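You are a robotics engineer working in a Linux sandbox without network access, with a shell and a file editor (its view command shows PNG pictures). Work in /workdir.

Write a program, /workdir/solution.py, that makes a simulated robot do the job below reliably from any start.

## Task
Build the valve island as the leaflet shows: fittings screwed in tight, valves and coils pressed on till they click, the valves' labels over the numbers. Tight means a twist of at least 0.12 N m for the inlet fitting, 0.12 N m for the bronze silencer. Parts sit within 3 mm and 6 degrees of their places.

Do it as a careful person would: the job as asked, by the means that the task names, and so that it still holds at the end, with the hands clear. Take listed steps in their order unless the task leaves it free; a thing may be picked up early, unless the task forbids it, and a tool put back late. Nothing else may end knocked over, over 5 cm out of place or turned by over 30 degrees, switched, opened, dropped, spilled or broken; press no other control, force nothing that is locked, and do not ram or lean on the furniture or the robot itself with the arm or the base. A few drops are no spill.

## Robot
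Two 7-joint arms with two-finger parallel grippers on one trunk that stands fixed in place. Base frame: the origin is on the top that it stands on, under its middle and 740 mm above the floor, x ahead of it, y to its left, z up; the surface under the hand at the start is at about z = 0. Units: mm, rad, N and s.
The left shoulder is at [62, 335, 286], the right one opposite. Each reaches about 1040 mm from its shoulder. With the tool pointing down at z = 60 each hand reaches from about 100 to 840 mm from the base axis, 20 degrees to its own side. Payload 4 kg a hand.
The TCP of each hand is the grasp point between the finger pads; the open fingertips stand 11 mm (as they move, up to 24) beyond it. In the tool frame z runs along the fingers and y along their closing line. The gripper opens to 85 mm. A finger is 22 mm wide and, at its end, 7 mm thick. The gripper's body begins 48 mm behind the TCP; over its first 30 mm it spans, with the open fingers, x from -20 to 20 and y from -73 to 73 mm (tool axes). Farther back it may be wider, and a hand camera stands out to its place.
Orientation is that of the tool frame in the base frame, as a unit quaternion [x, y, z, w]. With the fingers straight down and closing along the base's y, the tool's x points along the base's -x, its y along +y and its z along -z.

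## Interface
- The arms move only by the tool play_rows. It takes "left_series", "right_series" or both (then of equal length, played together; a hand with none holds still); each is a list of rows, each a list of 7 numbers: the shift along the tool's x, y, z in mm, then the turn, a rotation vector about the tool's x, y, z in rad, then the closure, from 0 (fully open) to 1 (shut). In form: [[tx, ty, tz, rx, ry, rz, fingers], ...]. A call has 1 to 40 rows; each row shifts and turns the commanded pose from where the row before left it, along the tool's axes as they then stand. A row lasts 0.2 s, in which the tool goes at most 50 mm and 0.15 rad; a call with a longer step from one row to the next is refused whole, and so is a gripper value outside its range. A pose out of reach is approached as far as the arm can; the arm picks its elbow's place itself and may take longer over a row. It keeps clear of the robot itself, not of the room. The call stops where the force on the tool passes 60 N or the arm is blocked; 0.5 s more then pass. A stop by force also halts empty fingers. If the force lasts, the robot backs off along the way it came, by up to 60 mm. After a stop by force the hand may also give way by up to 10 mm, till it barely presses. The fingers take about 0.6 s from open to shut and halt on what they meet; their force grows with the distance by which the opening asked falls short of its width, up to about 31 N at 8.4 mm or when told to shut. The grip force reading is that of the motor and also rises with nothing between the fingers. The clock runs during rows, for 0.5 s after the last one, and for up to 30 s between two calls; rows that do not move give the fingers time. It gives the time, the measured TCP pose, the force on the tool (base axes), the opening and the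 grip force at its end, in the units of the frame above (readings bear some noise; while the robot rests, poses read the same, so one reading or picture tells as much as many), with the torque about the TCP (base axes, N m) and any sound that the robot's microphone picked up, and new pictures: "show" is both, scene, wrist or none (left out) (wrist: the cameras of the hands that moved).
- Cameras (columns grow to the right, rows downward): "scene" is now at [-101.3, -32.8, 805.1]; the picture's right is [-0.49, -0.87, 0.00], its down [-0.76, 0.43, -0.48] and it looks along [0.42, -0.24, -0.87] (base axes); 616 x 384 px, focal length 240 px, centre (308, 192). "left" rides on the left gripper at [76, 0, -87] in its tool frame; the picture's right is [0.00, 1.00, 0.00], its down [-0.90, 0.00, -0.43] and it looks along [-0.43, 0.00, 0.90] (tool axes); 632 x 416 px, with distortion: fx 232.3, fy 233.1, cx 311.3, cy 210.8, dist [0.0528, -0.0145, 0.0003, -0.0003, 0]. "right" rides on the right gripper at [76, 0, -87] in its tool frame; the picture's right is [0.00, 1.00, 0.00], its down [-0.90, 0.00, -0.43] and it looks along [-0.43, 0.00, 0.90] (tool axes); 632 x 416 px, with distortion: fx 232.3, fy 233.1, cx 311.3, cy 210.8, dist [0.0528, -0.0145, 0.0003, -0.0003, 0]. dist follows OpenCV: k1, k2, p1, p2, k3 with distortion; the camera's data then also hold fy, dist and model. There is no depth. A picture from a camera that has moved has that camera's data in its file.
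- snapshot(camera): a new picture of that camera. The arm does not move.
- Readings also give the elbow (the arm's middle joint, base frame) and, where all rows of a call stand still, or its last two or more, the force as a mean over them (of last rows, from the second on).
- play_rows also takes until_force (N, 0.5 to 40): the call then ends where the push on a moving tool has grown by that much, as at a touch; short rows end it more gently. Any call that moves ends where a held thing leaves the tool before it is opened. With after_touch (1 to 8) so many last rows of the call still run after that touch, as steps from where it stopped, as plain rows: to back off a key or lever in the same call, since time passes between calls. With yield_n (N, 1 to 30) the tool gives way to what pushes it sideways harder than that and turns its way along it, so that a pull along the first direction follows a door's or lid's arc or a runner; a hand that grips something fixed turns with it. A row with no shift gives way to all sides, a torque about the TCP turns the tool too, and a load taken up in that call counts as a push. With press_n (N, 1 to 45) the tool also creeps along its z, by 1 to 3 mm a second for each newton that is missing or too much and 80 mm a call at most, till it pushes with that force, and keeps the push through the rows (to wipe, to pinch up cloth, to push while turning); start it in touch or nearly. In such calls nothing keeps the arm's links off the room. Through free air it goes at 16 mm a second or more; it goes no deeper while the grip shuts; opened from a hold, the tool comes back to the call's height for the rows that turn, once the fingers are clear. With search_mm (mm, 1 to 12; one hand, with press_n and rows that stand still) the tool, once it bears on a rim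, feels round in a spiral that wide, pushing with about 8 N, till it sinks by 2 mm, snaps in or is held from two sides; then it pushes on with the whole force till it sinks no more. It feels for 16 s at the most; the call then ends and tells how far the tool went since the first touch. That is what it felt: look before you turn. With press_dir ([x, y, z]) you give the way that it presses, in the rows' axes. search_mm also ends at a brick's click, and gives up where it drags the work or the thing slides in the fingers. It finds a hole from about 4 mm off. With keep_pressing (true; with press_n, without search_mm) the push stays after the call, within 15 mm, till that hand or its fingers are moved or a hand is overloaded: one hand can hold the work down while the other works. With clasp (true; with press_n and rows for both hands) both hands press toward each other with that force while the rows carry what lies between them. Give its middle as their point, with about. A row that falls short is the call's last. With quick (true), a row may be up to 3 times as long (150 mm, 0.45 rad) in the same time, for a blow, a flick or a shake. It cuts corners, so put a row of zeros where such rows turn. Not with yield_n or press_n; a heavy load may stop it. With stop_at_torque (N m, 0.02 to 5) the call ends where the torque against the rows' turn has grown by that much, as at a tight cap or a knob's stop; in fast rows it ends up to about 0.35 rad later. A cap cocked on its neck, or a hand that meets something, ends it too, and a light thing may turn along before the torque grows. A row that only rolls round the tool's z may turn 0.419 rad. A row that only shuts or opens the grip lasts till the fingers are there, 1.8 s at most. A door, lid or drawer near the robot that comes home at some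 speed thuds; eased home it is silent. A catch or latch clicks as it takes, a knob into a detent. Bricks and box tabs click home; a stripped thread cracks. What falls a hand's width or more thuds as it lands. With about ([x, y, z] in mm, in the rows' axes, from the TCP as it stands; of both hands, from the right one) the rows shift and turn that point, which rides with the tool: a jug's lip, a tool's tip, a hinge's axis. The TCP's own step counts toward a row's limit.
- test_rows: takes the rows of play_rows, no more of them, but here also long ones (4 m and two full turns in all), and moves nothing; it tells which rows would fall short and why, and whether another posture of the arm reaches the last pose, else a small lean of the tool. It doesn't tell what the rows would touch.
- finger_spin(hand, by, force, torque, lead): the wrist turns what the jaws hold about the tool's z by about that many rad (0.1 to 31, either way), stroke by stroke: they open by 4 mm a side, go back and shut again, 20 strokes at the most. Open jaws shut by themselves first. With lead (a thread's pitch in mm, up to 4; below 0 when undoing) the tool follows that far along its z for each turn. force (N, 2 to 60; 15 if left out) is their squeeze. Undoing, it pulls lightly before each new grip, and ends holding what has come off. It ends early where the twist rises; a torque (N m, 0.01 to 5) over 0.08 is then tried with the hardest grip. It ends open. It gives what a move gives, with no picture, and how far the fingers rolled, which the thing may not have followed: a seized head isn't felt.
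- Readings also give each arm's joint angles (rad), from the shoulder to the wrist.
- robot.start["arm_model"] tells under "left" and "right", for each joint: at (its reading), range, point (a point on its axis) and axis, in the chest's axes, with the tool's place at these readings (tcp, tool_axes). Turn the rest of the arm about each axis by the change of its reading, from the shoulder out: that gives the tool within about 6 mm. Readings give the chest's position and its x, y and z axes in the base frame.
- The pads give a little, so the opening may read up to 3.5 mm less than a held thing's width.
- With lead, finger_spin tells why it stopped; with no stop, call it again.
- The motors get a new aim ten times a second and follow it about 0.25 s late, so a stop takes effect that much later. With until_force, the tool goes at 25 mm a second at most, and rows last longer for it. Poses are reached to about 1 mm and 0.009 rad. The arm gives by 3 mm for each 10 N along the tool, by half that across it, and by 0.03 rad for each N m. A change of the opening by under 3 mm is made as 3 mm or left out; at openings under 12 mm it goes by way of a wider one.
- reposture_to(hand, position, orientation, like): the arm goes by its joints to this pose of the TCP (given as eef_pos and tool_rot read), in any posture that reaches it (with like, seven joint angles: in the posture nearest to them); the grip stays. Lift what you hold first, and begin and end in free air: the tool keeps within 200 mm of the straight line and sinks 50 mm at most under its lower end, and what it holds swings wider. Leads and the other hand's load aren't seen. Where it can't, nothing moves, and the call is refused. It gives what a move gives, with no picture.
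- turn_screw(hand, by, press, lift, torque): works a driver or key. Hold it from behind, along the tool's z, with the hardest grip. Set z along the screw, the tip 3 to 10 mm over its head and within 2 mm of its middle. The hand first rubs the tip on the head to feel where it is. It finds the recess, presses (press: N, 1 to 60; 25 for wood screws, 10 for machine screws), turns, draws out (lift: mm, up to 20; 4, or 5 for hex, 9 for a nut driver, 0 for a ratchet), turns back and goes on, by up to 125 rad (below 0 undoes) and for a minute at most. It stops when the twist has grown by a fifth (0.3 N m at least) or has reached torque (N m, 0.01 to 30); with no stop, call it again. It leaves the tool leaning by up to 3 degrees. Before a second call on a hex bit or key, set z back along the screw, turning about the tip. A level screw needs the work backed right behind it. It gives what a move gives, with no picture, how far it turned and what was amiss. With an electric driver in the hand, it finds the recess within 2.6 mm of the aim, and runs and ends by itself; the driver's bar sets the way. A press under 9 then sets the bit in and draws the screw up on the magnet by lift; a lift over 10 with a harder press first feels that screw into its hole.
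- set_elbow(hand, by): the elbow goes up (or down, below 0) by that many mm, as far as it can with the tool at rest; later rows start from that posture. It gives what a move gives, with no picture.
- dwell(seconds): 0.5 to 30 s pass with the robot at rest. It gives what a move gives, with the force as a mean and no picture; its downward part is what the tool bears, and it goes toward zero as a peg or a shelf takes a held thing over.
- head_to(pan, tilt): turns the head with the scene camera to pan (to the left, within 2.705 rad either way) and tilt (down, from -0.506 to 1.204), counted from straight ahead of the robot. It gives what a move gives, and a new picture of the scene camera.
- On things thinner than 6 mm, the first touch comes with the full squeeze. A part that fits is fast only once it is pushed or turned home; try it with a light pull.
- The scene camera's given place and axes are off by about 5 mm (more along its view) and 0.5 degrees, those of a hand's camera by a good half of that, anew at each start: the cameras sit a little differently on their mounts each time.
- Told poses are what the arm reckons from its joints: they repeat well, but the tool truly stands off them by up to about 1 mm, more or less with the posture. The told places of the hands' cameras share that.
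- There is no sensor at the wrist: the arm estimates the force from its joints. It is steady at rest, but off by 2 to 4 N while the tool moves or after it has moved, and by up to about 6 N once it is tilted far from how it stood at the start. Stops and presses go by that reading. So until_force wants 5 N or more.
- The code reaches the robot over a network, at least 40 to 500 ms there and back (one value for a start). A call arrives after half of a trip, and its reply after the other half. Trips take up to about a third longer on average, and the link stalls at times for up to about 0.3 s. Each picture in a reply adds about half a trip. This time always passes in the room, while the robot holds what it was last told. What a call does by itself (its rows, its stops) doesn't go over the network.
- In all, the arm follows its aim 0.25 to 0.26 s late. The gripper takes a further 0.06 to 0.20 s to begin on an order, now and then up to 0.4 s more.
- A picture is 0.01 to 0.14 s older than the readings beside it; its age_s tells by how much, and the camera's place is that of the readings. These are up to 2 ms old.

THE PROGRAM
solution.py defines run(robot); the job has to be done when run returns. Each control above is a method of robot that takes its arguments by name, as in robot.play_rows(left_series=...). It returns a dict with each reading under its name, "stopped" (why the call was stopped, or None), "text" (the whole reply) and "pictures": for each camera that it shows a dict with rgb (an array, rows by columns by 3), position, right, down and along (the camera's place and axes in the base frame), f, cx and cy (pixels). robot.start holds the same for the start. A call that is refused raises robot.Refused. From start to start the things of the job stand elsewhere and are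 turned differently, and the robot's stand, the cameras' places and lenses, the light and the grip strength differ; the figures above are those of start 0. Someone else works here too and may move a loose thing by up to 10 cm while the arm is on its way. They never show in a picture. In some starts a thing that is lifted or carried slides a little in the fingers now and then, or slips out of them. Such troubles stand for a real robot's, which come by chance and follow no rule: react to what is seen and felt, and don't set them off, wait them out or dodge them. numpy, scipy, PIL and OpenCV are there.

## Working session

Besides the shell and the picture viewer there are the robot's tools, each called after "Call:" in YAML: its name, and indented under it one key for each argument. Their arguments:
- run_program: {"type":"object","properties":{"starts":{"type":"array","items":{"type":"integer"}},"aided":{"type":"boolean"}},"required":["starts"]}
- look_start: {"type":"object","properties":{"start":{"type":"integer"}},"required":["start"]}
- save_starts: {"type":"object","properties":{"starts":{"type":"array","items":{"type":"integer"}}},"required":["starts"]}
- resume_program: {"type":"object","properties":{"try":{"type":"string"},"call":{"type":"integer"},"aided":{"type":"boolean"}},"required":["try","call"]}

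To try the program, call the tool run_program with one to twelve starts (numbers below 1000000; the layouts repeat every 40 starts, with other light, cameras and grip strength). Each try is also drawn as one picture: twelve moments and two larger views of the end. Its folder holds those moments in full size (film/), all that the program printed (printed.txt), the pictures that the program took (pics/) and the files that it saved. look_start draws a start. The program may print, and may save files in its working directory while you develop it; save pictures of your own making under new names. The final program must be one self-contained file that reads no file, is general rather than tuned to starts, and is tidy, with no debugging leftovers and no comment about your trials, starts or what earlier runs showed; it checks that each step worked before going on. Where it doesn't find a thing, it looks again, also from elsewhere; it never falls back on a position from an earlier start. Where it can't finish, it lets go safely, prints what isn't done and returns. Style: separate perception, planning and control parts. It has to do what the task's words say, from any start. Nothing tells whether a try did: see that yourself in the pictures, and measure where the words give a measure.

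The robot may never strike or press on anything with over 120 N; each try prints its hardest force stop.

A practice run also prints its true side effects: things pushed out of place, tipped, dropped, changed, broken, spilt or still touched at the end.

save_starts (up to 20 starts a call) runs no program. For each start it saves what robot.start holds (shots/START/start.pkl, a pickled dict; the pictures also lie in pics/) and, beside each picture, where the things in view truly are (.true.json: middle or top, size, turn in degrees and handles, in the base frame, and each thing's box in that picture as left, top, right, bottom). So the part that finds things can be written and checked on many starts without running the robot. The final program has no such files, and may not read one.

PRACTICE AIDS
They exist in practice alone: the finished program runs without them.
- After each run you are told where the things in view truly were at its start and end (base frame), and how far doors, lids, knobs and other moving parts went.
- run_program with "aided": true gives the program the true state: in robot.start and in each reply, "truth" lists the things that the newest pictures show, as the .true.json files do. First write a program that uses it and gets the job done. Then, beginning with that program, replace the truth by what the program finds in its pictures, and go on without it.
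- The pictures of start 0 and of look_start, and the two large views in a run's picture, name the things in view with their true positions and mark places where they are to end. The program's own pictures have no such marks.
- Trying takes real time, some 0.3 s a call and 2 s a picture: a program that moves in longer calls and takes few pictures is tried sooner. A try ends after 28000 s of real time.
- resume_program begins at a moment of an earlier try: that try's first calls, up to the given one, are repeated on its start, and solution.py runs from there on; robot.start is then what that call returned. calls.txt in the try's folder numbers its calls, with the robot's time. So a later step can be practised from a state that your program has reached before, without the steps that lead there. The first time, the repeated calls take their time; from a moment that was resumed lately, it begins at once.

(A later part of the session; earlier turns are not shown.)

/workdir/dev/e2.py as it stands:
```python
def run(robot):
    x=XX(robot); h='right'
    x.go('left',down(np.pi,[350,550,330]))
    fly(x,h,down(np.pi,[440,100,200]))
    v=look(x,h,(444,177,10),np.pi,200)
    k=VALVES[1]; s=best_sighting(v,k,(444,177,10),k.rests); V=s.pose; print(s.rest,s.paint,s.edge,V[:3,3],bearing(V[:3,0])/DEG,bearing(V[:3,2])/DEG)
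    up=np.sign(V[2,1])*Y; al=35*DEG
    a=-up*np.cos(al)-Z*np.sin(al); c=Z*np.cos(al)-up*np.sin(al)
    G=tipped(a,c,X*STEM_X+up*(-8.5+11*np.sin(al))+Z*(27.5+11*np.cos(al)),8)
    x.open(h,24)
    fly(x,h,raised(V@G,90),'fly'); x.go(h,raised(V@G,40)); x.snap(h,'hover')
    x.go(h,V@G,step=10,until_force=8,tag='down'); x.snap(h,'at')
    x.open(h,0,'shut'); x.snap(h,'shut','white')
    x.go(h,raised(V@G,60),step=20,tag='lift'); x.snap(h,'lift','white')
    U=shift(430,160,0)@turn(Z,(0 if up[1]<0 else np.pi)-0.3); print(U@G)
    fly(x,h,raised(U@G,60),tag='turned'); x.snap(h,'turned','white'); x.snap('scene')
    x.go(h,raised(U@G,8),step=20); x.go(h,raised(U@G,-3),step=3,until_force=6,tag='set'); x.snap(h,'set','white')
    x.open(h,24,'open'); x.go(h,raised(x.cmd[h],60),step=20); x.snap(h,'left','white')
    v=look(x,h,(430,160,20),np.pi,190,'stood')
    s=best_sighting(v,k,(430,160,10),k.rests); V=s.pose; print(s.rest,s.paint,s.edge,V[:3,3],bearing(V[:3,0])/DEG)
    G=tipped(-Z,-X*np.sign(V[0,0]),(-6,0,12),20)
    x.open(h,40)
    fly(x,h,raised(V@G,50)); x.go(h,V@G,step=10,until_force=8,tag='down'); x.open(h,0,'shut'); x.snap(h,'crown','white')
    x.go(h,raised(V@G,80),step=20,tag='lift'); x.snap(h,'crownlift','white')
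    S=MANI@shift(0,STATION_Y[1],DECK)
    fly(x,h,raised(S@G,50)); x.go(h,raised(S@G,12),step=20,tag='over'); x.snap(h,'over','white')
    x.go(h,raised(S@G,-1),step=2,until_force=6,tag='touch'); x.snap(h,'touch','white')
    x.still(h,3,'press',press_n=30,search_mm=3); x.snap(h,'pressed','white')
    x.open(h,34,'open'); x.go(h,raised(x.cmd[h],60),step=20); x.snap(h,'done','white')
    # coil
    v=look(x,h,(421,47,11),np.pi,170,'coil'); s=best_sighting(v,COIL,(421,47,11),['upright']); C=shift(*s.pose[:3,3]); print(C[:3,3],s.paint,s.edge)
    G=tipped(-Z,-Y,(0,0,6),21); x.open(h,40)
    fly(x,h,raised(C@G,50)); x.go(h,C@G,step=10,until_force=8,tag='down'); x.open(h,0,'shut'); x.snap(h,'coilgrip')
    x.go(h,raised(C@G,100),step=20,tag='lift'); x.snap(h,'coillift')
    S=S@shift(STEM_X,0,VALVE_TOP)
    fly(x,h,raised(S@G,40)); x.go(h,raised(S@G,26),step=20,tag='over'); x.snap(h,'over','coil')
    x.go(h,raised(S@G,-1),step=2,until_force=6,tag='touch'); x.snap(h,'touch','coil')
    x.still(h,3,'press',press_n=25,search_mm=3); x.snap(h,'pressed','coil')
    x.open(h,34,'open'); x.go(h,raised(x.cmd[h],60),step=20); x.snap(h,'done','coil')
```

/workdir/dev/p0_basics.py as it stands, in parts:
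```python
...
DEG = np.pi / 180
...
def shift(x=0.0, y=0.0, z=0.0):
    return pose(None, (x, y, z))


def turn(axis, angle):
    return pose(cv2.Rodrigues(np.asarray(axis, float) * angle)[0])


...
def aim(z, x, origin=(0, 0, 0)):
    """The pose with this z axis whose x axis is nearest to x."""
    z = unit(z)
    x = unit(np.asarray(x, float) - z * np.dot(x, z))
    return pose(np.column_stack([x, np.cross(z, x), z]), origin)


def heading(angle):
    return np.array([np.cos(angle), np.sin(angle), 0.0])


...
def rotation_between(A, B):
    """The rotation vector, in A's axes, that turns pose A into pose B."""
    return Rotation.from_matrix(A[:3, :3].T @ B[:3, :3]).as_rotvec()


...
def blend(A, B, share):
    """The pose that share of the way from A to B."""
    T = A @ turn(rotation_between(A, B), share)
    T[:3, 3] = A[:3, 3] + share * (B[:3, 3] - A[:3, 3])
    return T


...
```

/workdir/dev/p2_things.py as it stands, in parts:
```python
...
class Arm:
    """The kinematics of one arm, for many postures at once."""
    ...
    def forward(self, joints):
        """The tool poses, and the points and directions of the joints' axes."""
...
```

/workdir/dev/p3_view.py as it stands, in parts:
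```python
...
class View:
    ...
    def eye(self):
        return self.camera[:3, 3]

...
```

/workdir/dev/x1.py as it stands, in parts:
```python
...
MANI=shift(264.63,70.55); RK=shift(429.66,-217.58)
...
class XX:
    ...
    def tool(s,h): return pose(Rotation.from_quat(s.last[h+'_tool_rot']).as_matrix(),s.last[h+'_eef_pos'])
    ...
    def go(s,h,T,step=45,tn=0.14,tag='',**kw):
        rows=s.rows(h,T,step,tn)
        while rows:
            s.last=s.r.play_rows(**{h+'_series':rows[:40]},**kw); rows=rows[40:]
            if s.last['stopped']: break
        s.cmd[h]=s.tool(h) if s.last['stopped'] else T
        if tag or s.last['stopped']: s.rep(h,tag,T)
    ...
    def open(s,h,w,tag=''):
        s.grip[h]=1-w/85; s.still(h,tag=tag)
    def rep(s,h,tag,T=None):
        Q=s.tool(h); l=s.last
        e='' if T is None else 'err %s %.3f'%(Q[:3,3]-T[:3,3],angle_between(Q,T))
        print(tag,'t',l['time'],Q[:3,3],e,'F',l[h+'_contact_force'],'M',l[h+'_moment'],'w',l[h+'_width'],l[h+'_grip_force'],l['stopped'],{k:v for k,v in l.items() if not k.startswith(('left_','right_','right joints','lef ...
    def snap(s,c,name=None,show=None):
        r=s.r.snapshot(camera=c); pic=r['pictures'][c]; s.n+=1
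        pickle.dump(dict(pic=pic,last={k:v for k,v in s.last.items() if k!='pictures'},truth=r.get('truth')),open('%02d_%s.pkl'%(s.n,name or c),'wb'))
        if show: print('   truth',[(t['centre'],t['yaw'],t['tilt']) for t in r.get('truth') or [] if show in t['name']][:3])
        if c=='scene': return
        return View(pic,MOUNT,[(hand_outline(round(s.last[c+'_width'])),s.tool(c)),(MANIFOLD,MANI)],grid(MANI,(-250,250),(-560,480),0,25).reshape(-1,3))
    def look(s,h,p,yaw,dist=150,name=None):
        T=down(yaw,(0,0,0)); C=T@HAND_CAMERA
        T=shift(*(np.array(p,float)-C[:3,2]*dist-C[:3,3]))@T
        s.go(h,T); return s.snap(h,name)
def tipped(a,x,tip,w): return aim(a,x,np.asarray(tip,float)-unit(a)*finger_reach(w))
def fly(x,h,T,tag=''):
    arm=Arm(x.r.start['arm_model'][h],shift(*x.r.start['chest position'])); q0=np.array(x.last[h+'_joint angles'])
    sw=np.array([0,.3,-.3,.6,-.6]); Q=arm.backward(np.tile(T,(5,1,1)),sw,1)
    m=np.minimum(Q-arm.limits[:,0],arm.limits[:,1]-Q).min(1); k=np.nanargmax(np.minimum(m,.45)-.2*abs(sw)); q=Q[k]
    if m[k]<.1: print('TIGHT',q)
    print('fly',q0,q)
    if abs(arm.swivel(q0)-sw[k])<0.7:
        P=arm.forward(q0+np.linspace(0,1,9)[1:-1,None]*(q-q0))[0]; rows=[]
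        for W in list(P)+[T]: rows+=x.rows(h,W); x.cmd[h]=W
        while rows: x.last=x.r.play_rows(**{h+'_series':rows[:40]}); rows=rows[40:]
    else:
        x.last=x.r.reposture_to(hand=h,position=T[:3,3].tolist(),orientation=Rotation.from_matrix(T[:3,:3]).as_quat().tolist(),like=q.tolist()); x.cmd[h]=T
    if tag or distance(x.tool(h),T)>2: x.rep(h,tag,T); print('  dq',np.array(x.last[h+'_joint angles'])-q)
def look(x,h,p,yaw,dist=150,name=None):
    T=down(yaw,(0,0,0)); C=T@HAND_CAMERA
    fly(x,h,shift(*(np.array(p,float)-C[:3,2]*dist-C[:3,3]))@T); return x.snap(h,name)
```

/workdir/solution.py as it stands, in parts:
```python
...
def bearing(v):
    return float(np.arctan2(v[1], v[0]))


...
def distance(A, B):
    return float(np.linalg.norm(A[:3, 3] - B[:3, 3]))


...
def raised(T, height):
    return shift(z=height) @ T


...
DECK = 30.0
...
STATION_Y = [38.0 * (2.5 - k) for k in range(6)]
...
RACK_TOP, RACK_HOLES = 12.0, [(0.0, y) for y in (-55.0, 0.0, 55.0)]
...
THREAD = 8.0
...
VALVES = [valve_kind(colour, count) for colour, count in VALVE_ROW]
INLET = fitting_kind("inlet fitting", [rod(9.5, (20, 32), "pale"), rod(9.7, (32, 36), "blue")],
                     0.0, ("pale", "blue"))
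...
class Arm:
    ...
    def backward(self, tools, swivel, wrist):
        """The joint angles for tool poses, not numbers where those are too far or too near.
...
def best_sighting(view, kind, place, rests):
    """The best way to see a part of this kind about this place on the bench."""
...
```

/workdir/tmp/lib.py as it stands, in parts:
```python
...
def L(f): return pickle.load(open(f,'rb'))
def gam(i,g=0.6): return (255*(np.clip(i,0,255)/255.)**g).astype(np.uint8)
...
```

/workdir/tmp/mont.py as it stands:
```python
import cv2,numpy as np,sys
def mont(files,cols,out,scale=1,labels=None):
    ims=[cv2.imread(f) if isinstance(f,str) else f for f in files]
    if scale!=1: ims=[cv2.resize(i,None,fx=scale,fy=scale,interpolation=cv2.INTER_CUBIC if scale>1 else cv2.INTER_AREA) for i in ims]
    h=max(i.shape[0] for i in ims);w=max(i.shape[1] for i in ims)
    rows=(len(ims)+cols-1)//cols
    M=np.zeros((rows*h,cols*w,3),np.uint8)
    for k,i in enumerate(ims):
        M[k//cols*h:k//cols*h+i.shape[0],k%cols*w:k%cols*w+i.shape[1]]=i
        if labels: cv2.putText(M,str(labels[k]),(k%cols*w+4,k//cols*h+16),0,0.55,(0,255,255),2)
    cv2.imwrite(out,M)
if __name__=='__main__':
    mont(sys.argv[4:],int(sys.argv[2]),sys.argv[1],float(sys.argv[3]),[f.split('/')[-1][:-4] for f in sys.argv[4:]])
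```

```bash
cd /workdir/tmp; head -12 ../runs/008_start3/calls.txt | cut -c1-300; cat > a7.py <<'E'
from lib import *
d=L('../shots/3/start.pkl'); arm=Arm(d['arm_model']['right'],shift(*d['chest position']))
def track(q,Ts,W=np.ones(7)):
    for T in Ts:
        for it in range(3):
            (F,),(p,),(a,)=arm.forward(q)
            J=np.vstack([np.cross(a,F[:3,3]-p).T/1000,a.T])*W
            e=np.r_[(T[:3,3]-F[:3,3])/1000,F[:3,:3]@rotation_between(F,T)]
            q=q+W*(J.T@np.linalg.solve(J@J.T+1e-6*np.eye(6),e))
    return q
def line(A,B,n=20): return [blend(A,B,k/n) for k in range(1,n+1)]
def pol(b,r,z,yaw=0): return aim(-Z,heading(np.pi+b*DEG+yaw),arm.foot+heading(b*DEG)*r+Z*z)
T=pol(20,400,250,-1)
seq=[([0.271,0.239,0.354,1.618,-0.087,1.304,-3.042],pol(0,500,300),[0.18,0.47,0.32,1.27,-0.14,1.42,-3.02]),
([0.18,0.47,0.32,1.27,-0.14,1.42,-3.02],pol(0,300,300),[1.63,0.16,1.85,1.91,-0.16,1.28,-2.87]),
([1.63,0.16,1.85,1.91,-0.16,1.28,-2.87],pol(30,400,300),[1.44,0.48,1.4,1.64,-0.47,1.44,-2.61]),
([1.44,0.48,1.4,1.64,-0.47,1.44,-2.61],pol(50,400,200),[1.7,0.56,1.24,1.85,-0.58,1.15,-2.53]),
([1.7,0.56,1.24,1.85,-0.58,1.15,-2.53],pol(0,400,200),[0.85,0.61,1.32,1.85,-0.64,1.2,-2.46]),
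([0.85,0.61,1.32,1.85,-0.64,1.2,-2.46],pol(-40,400,300),[0.24,0.54,1.5,1.64,-0.55,1.48,-2.53]),
([0.94,0.53,1.48,1.64,-0.52,1.46,-2.56],pol(0,400,300,1.5),[0.75,0.33,1.03,1.64,-0.29,1.34,-1.31]),
([0.34,0.28,-0.01,1.72,0.,1.15,2.14],T@turn(Y,.9),[-0.07,0.77,-0.1,1.29,-0.45,1.82,2.52]),
([-0.07,0.77,-0.1,1.29,-0.45,1.82,2.52],T@turn(Y,-.9),[1.28,0.34,0.37,2.13,0.98,1.,0.87]),
([1.28,0.34,0.37,2.13,0.98,1.,0.87],T,[0.39,0.27,0.06,1.73,-0.02,1.14,2.16]),
([0.39,0.27,0.06,1.73,-0.02,1.14,2.16],T@turn(X,.9),[0.62,0.88,0.14,1.05,0.25,2.04,2.02])]
for q0,B,q1 in seq:
    q0=np.array(q0); q=track(q0,line(arm.forward(q0)[0][0],B)); print(q-q1)
q0=np.array([0.7,0.9,0.1,1.4,-0.8,1.,-1.1]); q1=np.array([0.9,0.8,0.4,2.1,-2.2,1.,2.6]); qa=np.array([1.0,0.9,0.6,1.4,-1.1,1.2,-.9])
P=arm.forward(q0+np.linspace(0,1,30)[:,None]*(q1-q0))[0]; print(track(q0,P),[-0.1,1.2,-1.2,2.,-0.5,-0.5,1.6]); print(P[:,:3,3].T.round())
E
python3 a7.py
```

```text
1 2.6 s play_rows
2 3.9 s play_rows
3 20.7 s reposture_to
4 22.0 s play_rows
5 25.8 s play_rows
6 27.6 s play_rows
7 29.1 s play_rows
8 31.5 s play_rows
9 33.5 s play_rows
10 35.6 s play_rows
11 38.5 s play_rows
12 41.3 s play_rows
[ 0.03  0.01  0.03  0.01 -0.02 -0.    0.01]
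[-1.34 -0.17 -1.56 -0.02  0.16 -0.02 -0.27]
[-0.05 -0.08 -0.15  0.    0.08 -0.06 -0.1 ]
[-0.    0.    0.    0.   -0.01  0.01  0.01]
[ 0.01  0.01  0.02  0.   -0.01  0.01  0.01]
[ 0.   -0.   -0.01  0.    0.01 -0.01 -0.01]
[ 0.02  0.    0.02 -0.   -0.    0.   -0.  ]
[ 0.01 -0.    0.02  0.   -0.02  0.    0.01]
[-0.27 -0.01 -0.35 -0.01  0.07  0.11 -0.07]
[ 0.2   0.01  0.25  0.01 -0.07  0.    0.08]
[-0.   -0.   -0.01  0.01  0.01 -0.   -0.  ]
[-0.1   1.25 -1.2   2.06 -0.5  -0.48  1.61] [-0.1, 1.2, -1.2, 2.0, -0.5, -0.5, 1.6]
[[415. 407. 400. 394. 389. 384. 379. 376. 373. 371. 369. 368. 368. 368. 369. 370. 372. 374. 377. 380. 384. 388. 393. 398. 403. 408. 414. 420. 426. 431.]
 [147. 151. 154. 157. 161. 164. 167. 170. 172. 175. 177. 179. 180. 182. 183. 184. 184. 184. 183. 182. 181. 179. 176. 173. 169. 165. 160. 154. 148. 141.]
 [ 78.  79.  81.  82.  84.  85.  87.  89.  91.  93.  94.  96.  98. 100. 101. 103. 104. 106. 107. 108. 109. 110. 111. 111. 112. 113. 113. 113. 114. 114.]]
```

```bash
cd /workdir; python3 - <<'E'
s=open('dev/x1.py').read()
s=s[:s.index('def fly(')]+'''def fly(x,h,T,tag=''):
    arm=Arm(pickle.load(open('/workdir/shots/3/start.pkl','rb'))['arm_model'][h],shift(0,-0.1,285.9)); q0=np.array(x.last[h+'_joint angles'])
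    sw=np.array([0,.3,-.3,.6,-.6]); Q=arm.backward(np.tile(T,(5,1,1)),sw,1)
    m=np.minimum(Q-arm.limits[:,0],arm.limits[:,1]-Q).min(1); k=np.nanargmax(np.minimum(m,.45)-.2*abs(sw)); q=Q[k]
    assert m[k]>.1,q
    n=int(abs(q-q0).max()/1.5)+1
    for i in range(1,n+1):
        qi=q0+(q-q0)*i/n; W=T if i==n else arm.forward(qi)[0][0]
        x.last=x.r.reposture_to(hand=h,position=W[:3,3].tolist(),orientation=Rotation.from_matrix(W[:3,:3]).as_quat().tolist(),like=qi.tolist()); x.cmd[h]=W
        assert not x.last['stopped'],x.last['stopped']
    if tag or distance(x.tool(h),T)>2: x.rep(h,tag,T)
'''+s[s.index('def look(x'):]
open('dev/x1.py','w').write(s)
s=open('dev/e2.py').read()
s=s.replace("U=shift(430,160,0)@turn(Z,(0 if up[1]<0 else np.pi)-0.3); print(U@G)","U=shift(420,-390,0)@turn(Z,(0 if up[1]<0 else np.pi)-1.3)")
s=s.replace("(430,160,","(420,-390,").replace("raised(V@G,60),step=20,tag='lift'","raised(V@G,130),step=20,tag='lift'").replace("raised(U@G,60),tag","raised(U@G,130),tag")
s=s.replace("(420,-390,20),np.pi,190","(420,-390,20),2,220").replace("print(s.rest,s.paint,s.edge,V[:3,3],bearing(V[:3,0])/DEG)","print(s.rest,s.paint,s.edge,V[:3,3],bearing(V[:3,0])/DEG); assert s.rest=='upright'")
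s=s.replace("fly(x,h,raised(S@G,50))","fly(x,h,raised(S@G,80))")
open('dev/e2.py','w').write(s)
E
cat dev/p[0-3]*.py dev/x1.py dev/e2.py > solution.py
```

```text
(no output)
```

Call:
run_program:
  starts: [3]
  aided: true

```text
start 3: the program crashed; ended at 28 s after 16 calls; force stops 0; side effects: air white is still touched; picture: runs/012_start3/film.png
truly, at the start (base frame, mm): red valve middle [170.0, 275.0, 10.0], turned -142.0 degrees; white valve middle [444.0, 177.0, 10.0], turned -142.0 degrees; blue valve middle [355.0, 438.0, 10.0], turned 133.0 degrees; yellow valve middle [260.0, 289.0, 10.0], turned 109.0 degrees; green valve middle [448.0, 311.0, 10.0], turned -140.0 degrees; orange valve middle [229.0, 396.0, 10.0], turned 103.0 degrees; solenoid coil middle [455.0, -41.0, 11.0], turned -129.0 degrees; solenoid coil middle [580.0, -183.0, 11.0], turned -111.0 degrees; solenoid coil middle [382.0, -112.0, 11.0], turned 68.0 degrees; solenoid coil middle [421.0, 47.0, 11.0], turned -172.0 degrees; solenoid coil middle [210.0, -249.0, 11.0], turned -119.0 degrees; solenoid coil middle [181.0, 43.0, 11.0], turned -74.0 degrees; solenoid coil middle [355.0, 192.0, 11.0], turned -132.0 degrees; solenoid coil middle [116.0, 13.0, 11.0], turned 64.0 degrees; solenoid coil middle [337.0, -1.0, 11.0], turned -99.0 degrees; inlet fitting middle [192.0, -159.0, 12.0], turned 143.0 degrees
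truly, at the end (base frame, mm): red valve middle [170.0, 275.0, 10.0], turned -142.0 degrees; white valve middle [444.0, 178.0, 140.0], turned 28.0 degrees; blue valve middle [355.0, 438.0, 10.0], turned 133.0 degrees; yellow valve middle [260.0, 289.0, 10.0], turned 109.0 degrees; green valve middle [448.0, 311.0, 10.0], turned -140.0 degrees; orange valve middle [229.0, 396.0, 10.0], turned 103.0 degrees; solenoid coil middle [455.0, -41.0, 11.0], turned -129.0 degrees; solenoid coil middle [580.0, -183.0, 11.0], turned -111.0 degrees; solenoid coil middle [382.0, -112.0, 11.0], turned 68.0 degrees; solenoid coil middle [421.0, 47.0, 11.0], turned -172.0 degrees; solenoid coil middle [210.0, -249.0, 11.0], turned -119.0 degrees; solenoid coil middle [181.0, 43.0, 11.0], turned -74.0 degrees; solenoid coil middle [355.0, 192.0, 11.0], turned -132.0 degrees; solenoid coil middle [116.0, 13.0, 11.0], turned 64.0 degrees; solenoid coil middle [337.0, -1.0, 11.0], turned -99.0 degrees; inlet fitting middle [192.0, -159.0, 12.0], turned 143.0 degrees
right 0.966854889167714 0.6299774737474879 [432.4 198.   10. ] -149.99206786547472 -59.9920678654747
fly t 20.7 [434.9 141.4 117.6] err [-0.3  0.2 -0.3] 0.004 F [-1.8, -2.0, 1.4] M [0.14, -0.18, -0.11] w 23.7 0.0 None {}
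down t 24.3 [435.1 140.9  27.6] err [-0.1 -0.3 -0.3] 0.005 F [-2.1, -1.6, 1.7] M [0.0, -0.28, -0.12] w 23.7 0.0 None {}
shut t 25.8 [434.9 140.8  27.6]  F [-1.9, -1.8, 2.0] M [0.02, -0.26, -0.11] w 8.9 38.5 None {}
   truth [([444.0, 178.0, 10.0], -61.0, 90)]
lift t 28.1 [434.2 141.6 157.6] err [-1.   0.4 -0.3] 0.004 F [-1.7, -1.6, -0.6] M [0.11, -0.2, -0.02] w 8.9 38.0 None {}
   truth [([444.0, 178.0, 140.0], 31.0, 90)]
Traceback (most recent call last):
  File "solution.py", line 777, in run
    fly(x,h,raised(U@G,130),tag='turned'); x.snap(h,'turned','white'); x.snap('scene')
    ~~~^^^^^^^^^^^^^^^^^^^^^^^^^^^^^^^^^^
  File "solution.py", line 752, in fly
    assert m[k]>.1,q
           ^^^^^^^
AssertionError: [-1.   0.4 -0.   2.7 -1.8  0.9  3.1]
```

```bash
cd /workdir; cut -c1-300 runs/012_start3/printed.txt | tail -n +8 | head -22
```

```text
Traceback (most recent call last):
  File "solution.py", line 777, in run
    fly(x,h,raised(U@G,130),tag='turned'); x.snap(h,'turned','white'); x.snap('scene')
    ~~~^^^^^^^^^^^^^^^^^^^^^^^^^^^^^^^^^^
  File "solution.py", line 752, in fly
    assert m[k]>.1,q
           ^^^^^^^
AssertionError: [-1.   0.4 -0.   2.7 -1.8  0.9  3.1]
```

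```bash
cd /workdir; cat >> dev/x1.py <<'E'
def best_yaw(h,f,yaws=np.arange(24)*15*DEG):
    arm=Arm(pickle.load(open('/workdir/shots/3/start.pkl','rb'))['arm_model'][h],shift(0,-0.1,285.9)); ms=[]
    for dz in (0,130):
        Q=arm.backward(np.array([raised(f(a),dz) for a in yaws]),0*yaws,1); ms.append(np.minimum(Q-arm.limits[:,0],arm.limits[:,1]-Q).min(1))
    m=np.nan_to_num(np.min(ms,0),nan=-9); print('margins',m); return yaws[m.argmax()]
E
python3 - <<'E'
s=open('dev/e2.py').read()
s=s.replace("U=shift(420,-390,0)@turn(Z,(0 if up[1]<0 else np.pi)-1.3)","U=shift(450,-400,0); U=U@turn(Z,best_yaw(h,lambda a:U@turn(Z,a)@G))")
s=s.replace("(420,-390,","(450,-400,")
open('dev/e2.py','w').write(s)
E
cat dev/p[0-3]*.py dev/x1.py dev/e2.py > solution.py
```

```text
(no output)
```

Call:
run_program:
  starts: [3]
  aided: true

```text
start 3: the program crashed; ended at 51 s after 29 calls; force stops 0; side effects: none; picture: runs/013_start3/film.png
truly, at the start (base frame, mm): red valve middle [170.0, 275.0, 10.0], turned -142.0 degrees; white valve middle [444.0, 177.0, 10.0], turned -142.0 degrees; blue valve middle [355.0, 438.0, 10.0], turned 133.0 degrees; yellow valve middle [260.0, 289.0, 10.0], turned 109.0 degrees; green valve middle [448.0, 311.0, 10.0], turned -140.0 degrees; orange valve middle [229.0, 396.0, 10.0], turned 103.0 degrees; solenoid coil middle [455.0, -41.0, 11.0], turned -129.0 degrees; solenoid coil middle [580.0, -183.0, 11.0], turned -111.0 degrees; solenoid coil middle [382.0, -112.0, 11.0], turned 68.0 degrees; solenoid coil middle [421.0, 47.0, 11.0], turned -172.0 degrees; solenoid coil middle [210.0, -249.0, 11.0], turned -119.0 degrees; solenoid coil middle [181.0, 43.0, 11.0], turned -74.0 degrees; solenoid coil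 middle [355.0, 192.0, 11.0], turned -132.0 degrees; solenoid coil middle [116.0, 13.0, 11.0], turned 64.0 degrees; solenoid coil middle [337.0, -1.0, 11.0], turned -99.0 degrees; inlet fitting middle [192.0, -159.0, 12.0], turned 143.0 degrees
truly, at the end (base frame, mm): red valve middle [170.0, 275.0, 10.0], turned -142.0 degrees; white valve middle [435.0, 185.0, 24.0], turned 135.0 degrees; blue valve middle [355.0, 438.0, 10.0], turned 133.0 degrees; yellow valve middle [260.0, 289.0, 10.0], turned 109.0 degrees; green valve middle [448.0, 311.0, 10.0], turned -140.0 degrees; orange valve middle [229.0, 396.0, 10.0], turned 103.0 degrees; solenoid coil middle [455.0, -41.0, 11.0], turned -129.0 degrees; solenoid coil middle [580.0, -183.0, 11.0], turned -111.0 degrees; solenoid coil middle [382.0, -112.0, 11.0], turned 68.0 degrees; solenoid coil middle [421.0, 47.0, 11.0], turned -172.0 degrees; solenoid coil middle [210.0, -249.0, 11.0], turned -119.0 degrees; solenoid coil middle [181.0, 43.0, 11.0], turned -74.0 degrees; solenoid coil middle [355.0, 192.0, 11.0], turned -132.0 degrees; solenoid coil middle [116.0, 13.0, 11.0], turned 64.0 degrees; solenoid coil middle [337.0, -1.0, 11.0], turned -99.0 degrees; inlet fitting middle [192.0, -159.0, 12.0], turned 143.0 degrees
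right 0.9700999462592285 0.6409155465181694 [432.5 198.2  10. ] -149.86004473150638 -59.86004473150634
fly t 20.6 [435.  141.6 118.6] err [-0.4  0.2  0.7] 0.003 F [-0.7, -2.5, 0.3] M [0.25, -0.03, -0.03] w 23.7 0.0 None {}
down t 24.1 [435.1 141.   27.1] err [-0.3 -0.4 -0.8] 0.001 F [-2.4, -0.9, 0.9] M [-0.03, -0.25, -0.05] w 23.7 0.0 None {}
shut t 25.6 [435.5 141.4  27.7]  F [-1.9, -0.5, 1.1] M [-0.07, -0.23, -0.04] w 8.9 37.9 None {}
   truth [([445.0, 178.0, 10.0], -66.0, 90)]
lift t 27.4 [435.5 140.9 115.5] err [  0.1  -0.5 -42.4] 0.003 F [-2.8, -2.1, -0.8] M [0.24, -0.28, -0.17] w 0.0 30.4 stopped in row 5 (right hand): the held thing left the tool; the commanded pose is now the measured one {}
   truth [([435.0, 185.0, 24.0], 135.0, 0)]
margins [ 0.4  0.3  0.2  0.  -0.1 -0.1 -0.1 -0.   0.1  0.3  0.3  0.2  0.2 -0.   0.1 -0.1 -0.3 -0.4 -0.3 -0.1  0.1 -0.   0.2  0.3]
turned t 41.0 [ 475.8 -418.   180.6] err [-0.2 -0.1  0. ] 0.004 F [-2.7, -2.9, 1.6] M [-0.04, 0.01, -0.28] w 0.0 30.7 None {}
   truth [([435.0, 185.0, 24.0], 135.0, 0)]
set t 45.0 [ 475.8 -417.8   47.3] err [-0.2  0.1 -0.3] 0.005 F [-2.9, -2.6, 0.6] M [0.0, -0.11, -0.17] w 0.0 30.6 None {}
   truth [([435.0, 185.0, 24.0], 135.0, 0)]
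open t 46.5 [ 475.7 -417.7   47.1]  F [-3.0, -2.7, 0.6] M [0.0, -0.12, -0.19] w 24.1 0.1 None {}
   truth [([435.0, 185.0, 24.0], 135.0, 0)]
Traceback (most recent call last):
  File "solution.py", line 786, in run
    s=best_sighting(v,k,(450,-400,10),k.rests); V=s.pose; print(s.rest,s.paint,s.edge,V[:3,3],bearing(V[:3,0])/DEG); assert s.rest=='upright'
                                                  ^^^^^^
AttributeError: 'NoneType' object has no attribute 'pose'
```

```bash
cd /workdir; cut -c1-300 runs/013_start3/printed.txt | tail -n +8 | head -22
```

```text
margins [ 0.4  0.3  0.2  0.  -0.1 -0.1 -0.1 -0.   0.1  0.3  0.3  0.2  0.2 -0.   0.1 -0.1 -0.3 -0.4 -0.3 -0.1  0.1 -0.   0.2  0.3]
turned t 41.0 [ 475.8 -418.   180.6] err [-0.2 -0.1  0. ] 0.004 F [-2.7, -2.9, 1.6] M [-0.04, 0.01, -0.28] w 0.0 30.7 None {}
   truth [([435.0, 185.0, 24.0], 135.0, 0)]
set t 45.0 [ 475.8 -417.8   47.3] err [-0.2  0.1 -0.3] 0.005 F [-2.9, -2.6, 0.6] M [0.0, -0.11, -0.17] w 0.0 30.6 None {}
   truth [([435.0, 185.0, 24.0], 135.0, 0)]
open t 46.5 [ 475.7 -417.7   47.1]  F [-3.0, -2.7, 0.6] M [0.0, -0.12, -0.19] w 24.1 0.1 None {}
   truth [([435.0, 185.0, 24.0], 135.0, 0)]
Traceback (most recent call last):
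  File "solution.py", line 786, in run
    s=best_sighting(v,k,(450,-400,10),k.rests); V=s.pose; print(s.rest,s.paint,s.edge,V[:3,3],bearing(V[:3,0])/DEG); assert s.rest=='upright'
                                                  ^^^^^^
AttributeError: 'NoneType' object has no attribute 'pose'
```

```bash
cd /workdir; sed -n 12,20p runs/013_start3/calls.txt; python3 - <<'E'
s=open('dev/e2.py').read()
i=s.index("    v=look(x,h,(450,-400,20)")
s="def run(robot):\n    x=XX(robot); h='right'; k=VALVES[1]; x.open(h,40)\n"+s[i:].replace("(450,-400,20),2,220","(435,185,20),np.pi,200").replace("(450,-400,","(435,185,")
open('dev/e5.py','w').write(s)
E
cat dev/p[0-3]*.py dev/x1.py dev/e5.py > solution.py
```

```text
12 24.3 s snapshot
13 25.6 s play_rows
14 25.8 s snapshot
15 27.4 s play_rows
16 27.6 s snapshot
17 32.1 s reposture_to
18 36.6 s reposture_to
19 41.0 s reposture_to
20 41.2 s snapshot
```

Call:
resume_program:
  try: "013_start3"
  call: 16
  aided: true

```text
start 3: the program crashed; ended at 93 s after 28 calls; force stops 0; side effects: none; picture: runs/014_start3/film.png
truly, at the start (base frame, mm): red valve middle [170.0, 275.0, 10.0], turned -142.0 degrees; white valve middle [444.0, 177.0, 10.0], turned -142.0 degrees; blue valve middle [355.0, 438.0, 10.0], turned 133.0 degrees; yellow valve middle [260.0, 289.0, 10.0], turned 109.0 degrees; green valve middle [448.0, 311.0, 10.0], turned -140.0 degrees; orange valve middle [229.0, 396.0, 10.0], turned 103.0 degrees; solenoid coil middle [455.0, -41.0, 11.0], turned -129.0 degrees; solenoid coil middle [580.0, -183.0, 11.0], turned -111.0 degrees; solenoid coil middle [382.0, -112.0, 11.0], turned 68.0 degrees; solenoid coil middle [421.0, 47.0, 11.0], turned -172.0 degrees; solenoid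 coil middle [210.0, -249.0, 11.0], turned -119.0 degrees; solenoid coil middle [181.0, 43.0, 11.0], turned -74.0 degrees; solenoid coil middle [355.0, 192.0, 11.0], turned -132.0 degrees; solenoid coil middle [116.0, 13.0, 11.0], turned 64.0 degrees; solenoid coil middle [337.0, -1.0, 11.0], turned -99.0 degrees; inlet fitting middle [192.0, -159.0, 12.0], turned 143.0 degrees
truly, at the end (base frame, mm): red valve middle [170.0, 275.0, 10.0], turned -142.0 degrees; white valve middle [265.0, 128.0, 54.0], turned -90.0 degrees; blue valve middle [355.0, 438.0, 10.0], turned 133.0 degrees; yellow valve middle [260.0, 289.0, 10.0], turned 109.0 degrees; green valve middle [448.0, 311.0, 10.0], turned -140.0 degrees; orange valve middle [229.0, 396.0, 10.0], turned 103.0 degrees; solenoid coil middle [455.0, -41.0, 11.0], turned -129.0 degrees; solenoid coil middle [580.0, -183.0, 11.0], turned -111.0 degrees; solenoid coil middle [382.0, -112.0, 11.0], turned 68.0 degrees; solenoid coil middle [345.0, 89.0, 11.0], turned -174.0 degrees; solenoid coil middle [210.0, -249.0, 11.0], turned -119.0 degrees; solenoid coil middle [181.0, 43.0, 11.0], turned -74.0 degrees; solenoid coil middle [355.0, 192.0, 11.0], turned -132.0 degrees; solenoid coil middle [116.0, 13.0, 11.0], turned 64.0 degrees; solenoid coil middle [337.0, -1.0, 11.0], turned -99.0 degrees; inlet fitting middle [192.0, -159.0, 12.0], turned 143.0 degrees
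upright 0.8943761347648383 0.6022483149143604 [434.8 185.5   0. ] -134.91134079527964
down t 47.9 [439.1 189.9  35.7] err [ 0.   0.2 -0.6] 0.005 F [-0.3, -1.8, 0.2] M [0.28, 0.0, 0.02] w 40.0 0.0 None {}
shut t 49.2 [439.1 190.   36.2]  F [-0.1, -1.5, 0.6] M [0.23, 0.02, -0.01] w 20.0 37.4 None {}
   truth [([435.0, 185.0, 24.0], 135.0, 0)]
lift t 50.9 [438.4 189.7 116.7] err [-0.7 -0.   0.4] 0.004 F [-1.0, -1.2, -2.2] M [0.23, -0.14, 0.01] w 20.0 38.1 None {}
   truth [([434.0, 185.0, 104.0], 135.0, 0)]
over t 66.2 [258.7 127.7  78.3] err [ 0.1  0.2 -0. ] 0.000 F [-0.1, -0.8, 0.9] M [0.13, 0.09, 0.09] w 20.0 37.8 None {}
   truth [([265.0, 127.0, 65.0], -90.0, 0)]
touch t 68.4 [258.6 128.3  72.2] err [-0.   0.8  6.9] 0.003 F [-0.2, -0.5, 0.1] M [0.24, 0.04, 0.06] w 20.0 37.7 stopped in row 7 (right hand): the force on the tool changed by as much as was asked; the commanded pose now lies on the row's line, as far along as the tool got {}
   truth [([265.0, 128.0, 59.0], -90.0, 0)]
press t 77.2 [258.6 127.9  66.5]  F [-0.1, -0.4, 1.7] M [0.09, 0.2, 0.11] w 20.0 37.3 stopped in row 3 (right hand): it sank and bears again, or is held from two sides; the commanded pose is now the measured one {'the right tool went since the first touch': [-0.1, -0.2, -5.8], 'heard': 'snap'}
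   truth [([265.0, 128.0, 54.0], -90.0, 1)]
open t 78.5 [258.6 127.9  66.5]  F [0.2, -0.6, 1.4] M [0.01, 0.22, 0.12] w 34.0 0.0 None {}
   truth [([265.0, 128.0, 54.0], -90.0, 1)]
Traceback (most recent call last):
  File "solution.py", line 781, in run
    v=look(x,h,(421,47,11),np.pi,170,'coil'); s=best_sighting(v,COIL,(421,47,11),['upright']); C=shift(*s.pose[:3,3]); print(C[:3,3],s.paint,s.edge)
                                                                                                        ^^^^^^
AttributeError: 'NoneType' object has no attribute 'pose'
```

```bash
cd /workdir; python3 - <<'E'
s=open('dev/e2.py').read()
i=s.index("    # coil")
s="def run(robot):\n    x=XX(robot); h='right'; S=MANI@shift(0,STATION_Y[1],DECK)\n"+s[i:].replace("(421,47,11),np.pi","(345,89,11),np.pi-0.5").replace("(421,47,","(345,89,").replace("-Y,(0,0,6)","Y,(0,0,6)").replace("raised(S@G,40)","raised(S@G,60)").replace(",'coil')",")")
s+='''    v=look(x,h,(192,-159,12),np.pi,200,'inlet'); s=best_sighting(v,INLET,(192,-159,12),INLET.rests); F=s.pose; print(s.rest,s.paint,s.edge,F[:3,3],F[:3,2])
    F=aim(F[:3,2],Z,F[:3,3]); al=35*DEG
    a=-X*np.cos(al)-Z*np.sin(al); c=Z*np.cos(al)-X*np.sin(al)
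    G=tipped(a,c,X*(-9.5+11*np.sin(al))+Z*(8+11*np.cos(al)),23); x.open(h,42)
    fly(x,h,raised(F@G,90)); x.go(h,raised(F@G,30)); x.snap(h,'hover')
    x.go(h,F@G,step=10,until_force=8,tag='down'); x.open(h,0,'shut'); x.snap(h,'shut','inlet')
    x.go(h,raised(F@G,130),step=20,tag='lift'); x.snap(h,'lift','inlet')
    U=RK@shift(0,-55,RACK_TOP-THREAD); U=U@turn(Z,best_yaw(h,lambda a:U@turn(Z,a)@G))
    fly(x,h,raised(U@G,130)); x.go(h,raised(U@G,14),step=20,tag='over'); x.snap(h,'over','inlet')
    x.go(h,raised(U@G,-5),step=2,until_force=6,tag='set'); x.snap(h,'set','inlet')
    x.open(h,42); x.go(h,x.cmd[h]@shift(z=-60),step=20); x.snap(h,'left','inlet'); x.go(h,raised(x.cmd[h],60))
'''
open('dev/e5.py','w').write(s)
E
cat dev/p[0-3]*.py dev/x1.py dev/e5.py > solution.py
```

```text
(no output)
```

Call:
resume_program:
  try: "014_start3"
  call: 26
  aided: true

```text
start 3: the program crashed; ended at 93 s after 19 calls; force stops 0; side effects: none; picture: runs/015_start3/film.png
truly, at the start (base frame, mm): red valve middle [170.0, 275.0, 10.0], turned -142.0 degrees; white valve middle [444.0, 177.0, 10.0], turned -142.0 degrees; blue valve middle [355.0, 438.0, 10.0], turned 133.0 degrees; yellow valve middle [260.0, 289.0, 10.0], turned 109.0 degrees; green valve middle [448.0, 311.0, 10.0], turned -140.0 degrees; orange valve middle [229.0, 396.0, 10.0], turned 103.0 degrees; solenoid coil middle [455.0, -41.0, 11.0], turned -129.0 degrees; solenoid coil middle [580.0, -183.0, 11.0], turned -111.0 degrees; solenoid coil middle [382.0, -112.0, 11.0], turned 68.0 degrees; solenoid coil middle [421.0, 47.0, 11.0], turned -172.0 degrees; solenoid coil middle [210.0, -249.0, 11.0], turned -119.0 degrees; solenoid coil middle [181.0, 43.0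, 11.0], turned -74.0 degrees; solenoid coil middle [355.0, 192.0, 11.0], turned -132.0 degrees; solenoid coil middle [116.0, 13.0, 11.0], turned 64.0 degrees; solenoid coil middle [337.0, -1.0, 11.0], turned -99.0 degrees; inlet fitting middle [192.0, -159.0, 12.0], turned 143.0 degrees
truly, at the end (base frame, mm): red valve middle [170.0, 275.0, 10.0], turned -142.0 degrees; white valve middle [351.0, 112.0, 24.0], turned -4.0 degrees; blue valve middle [355.0, 438.0, 10.0], turned 133.0 degrees; yellow valve middle [260.0, 289.0, 10.0], turned 109.0 degrees; green valve middle [448.0, 311.0, 10.0], turned -140.0 degrees; orange valve middle [229.0, 396.0, 10.0], turned 103.0 degrees; solenoid coil middle [455.0, -41.0, 11.0], turned -129.0 degrees; solenoid coil middle [580.0, -183.0, 11.0], turned -111.0 degrees; solenoid coil middle [382.0, -112.0, 11.0], turned 68.0 degrees; solenoid coil middle [421.0, 47.0, 11.0], turned -172.0 degrees; solenoid coil middle [210.0, -249.0, 11.0], turned -119.0 degrees; solenoid coil middle [181.0, 43.0, 11.0], turned -74.0 degrees; solenoid coil middle [355.0, 192.0, 11.0], turned -132.0 degrees; solenoid coil middle [116.0, 13.0, 11.0], turned 64.0 degrees; solenoid coil middle [337.0, -1.0, 11.0], turned -99.0 degrees; inlet fitting middle [192.0, -159.0, 12.0], turned 143.0 degrees
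[345.3  81.7   0. ] 0.5098995895123097 0.24783352373237885
down t 60.8 [346.   81.8  53.7] err [ 0.7  0.1 23.4] 0.008 F [-0.3, -1.2, 1.6] M [0.07, -0.05, -0.07] w 40.0 0.4 stopped in row 4 (right hand): the force on the tool changed by as much as was asked; the commanded pose now lies on the row's line, as far along as the tool got {}
shut t 62.0 [345.5  82.2  53.7]  F [-0.7, -0.3, -0.9] M [0.06, 0.04, 0.04] w 0.0 29.1 None {}
lift t 63.8 [344.9  81.7 130.2] err [-0.4 -0.  -0.1] 0.003 F [-1.2, -1.2, -1.8] M [0.2, -0.13, -0.07] w 0.0 29.3 None {}
over t 66.3 [290.5 127.5 112.4] err [-0.1 -0.   0.1] 0.002 F [-0.4, -0.2, 2.2] M [0.1, 0.07, 0.1] w 0.0 29.3 None {}
touch t 70.0 [290.6 127.5  85.4] err [-0.  -0.   0.1] 0.004 F [-0.2, -0.5, 1.9] M [0.05, 0.05, 0.04] w 0.0 29.1 None {}
press t 89.3 [290.7 129.9  54. ]  F [-5.0, -3.1, 6.7] M [0.39, 0.09, 0.02] w 0.0 29.5 None {'the right tool went since the first touch': [-0.3, 2.6, 0.0]}
open t 91.3 [293.  130.2  53.7]  F [2.3, -1.0, -1.0] M [0.21, -0.13, -0.07] w 34.4 0.2 None {}
Traceback (most recent call last):
  File "solution.py", line 779, in run
    v=look(x,h,(192,-159,12),np.pi,200,'inlet'); s=best_sighting(v,INLET,(192,-159,12),INLET.rests); F=s.pose; print(s.rest,s.paint,s.edge,F[:3,3],F[:3,2])
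  File "solution.py", line 761, in look
    fly(x,h,shift(*(np.array(p,float)-C[:3,2]*dist-C[:3,3]))@T); return x.snap(h,name)
    ~~~^^^^^^^^^^^^^^^^^^^^^^^^^^^^^^^^^^^^^^^^^^^^^^^^^^^^^^^^
  File "solution.py", line 752, in fly
    assert m[k]>.1,q
           ^^^^^^^
AssertionError: [0.9 0.2 0.  2.5 0.  0.4 2.2]
```

```bash
cd /workdir; cut -c1-400 runs/015_start3/printed.txt | head -12; tail -n 3 runs/014_start3/calls.txt;  tail -n 3 runs/015_start3/calls.txt
```

```text
[345.3  81.7   0. ] 0.5098995895123097 0.24783352373237885
down t 60.8 [346.   81.8  53.7] err [ 0.7  0.1 23.4] 0.008 F [-0.3, -1.2, 1.6] M [0.07, -0.05, -0.07] w 40.0 0.4 stopped in row 4 (right hand): the force on the tool changed by as much as was asked; the commanded pose now lies on the row's line, as far along as the tool got {}
shut t 62.0 [345.5  82.2  53.7]  F [-0.7, -0.3, -0.9] M [0.06, 0.04, 0.04] w 0.0 29.1 None {}
lift t 63.8 [344.9  81.7 130.2] err [-0.4 -0.  -0.1] 0.003 F [-1.2, -1.2, -1.8] M [0.2, -0.13, -0.07] w 0.0 29.3 None {}
over t 66.3 [290.5 127.5 112.4] err [-0.1 -0.   0.1] 0.002 F [-0.4, -0.2, 2.2] M [0.1, 0.07, 0.1] w 0.0 29.3 None {}
touch t 70.0 [290.6 127.5  85.4] err [-0.  -0.   0.1] 0.004 F [-0.2, -0.5, 1.9] M [0.05, 0.05, 0.04] w 0.0 29.1 None {}
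press t 89.3 [290.7 129.9  54. ]  F [-5.0, -3.1, 6.7] M [0.39, 0.09, 0.02] w 0.0 29.5 None {'the right tool went since the first touch': [-0.3, 2.6, 0.0]}
open t 91.3 [293.  130.2  53.7]  F [2.3, -1.0, -1.0] M [0.21, -0.13, -0.07] w 34.4 0.2 None {}
Traceback (most recent call last):
42 88.3 s reposture_to
43 92.5 s reposture_to
44 92.6 s snapshot
43 91.3 s play_rows
44 92.5 s play_rows
45 92.7 s snapshot
```

```bash
cd /workdir/tmp
ls ../runs/014_start3/*.pkl ../runs/013_start3/*.pkl | xargs -n1 basename | tr '\n' ' '; python3 - <<'E'
from lib import *
x=L('ba.pkl')[0]; M=shift(264.63,70.55)
ims=[]
for f in ['013_start3/02_hover','013_start3/04_shut','014_start3/02_crown','014_start3/04_over','014_start3/06_pressed','014_start3/07_done']:
    r=L(f'../runs/{f}.pkl'); ims.append(gam(r['pic']['rgb'][...,::-1],0.7)[60:380,100:530])
mont(ims,3,'m0.png',1)
E
```

```text
01_right.pkl 02_hover.pkl 03_at.pkl 04_shut.pkl 05_lift.pkl 06_turned.pkl 07_scene.pkl 08_set.pkl 09_left.pkl 10_stood.pkl 01_stood.pkl 02_crown.pkl 03_crownlift.pkl 04_over.pkl 05_touch.pkl 06_pressed.pkl 07_done.pkl 08_coil.pkl 
```

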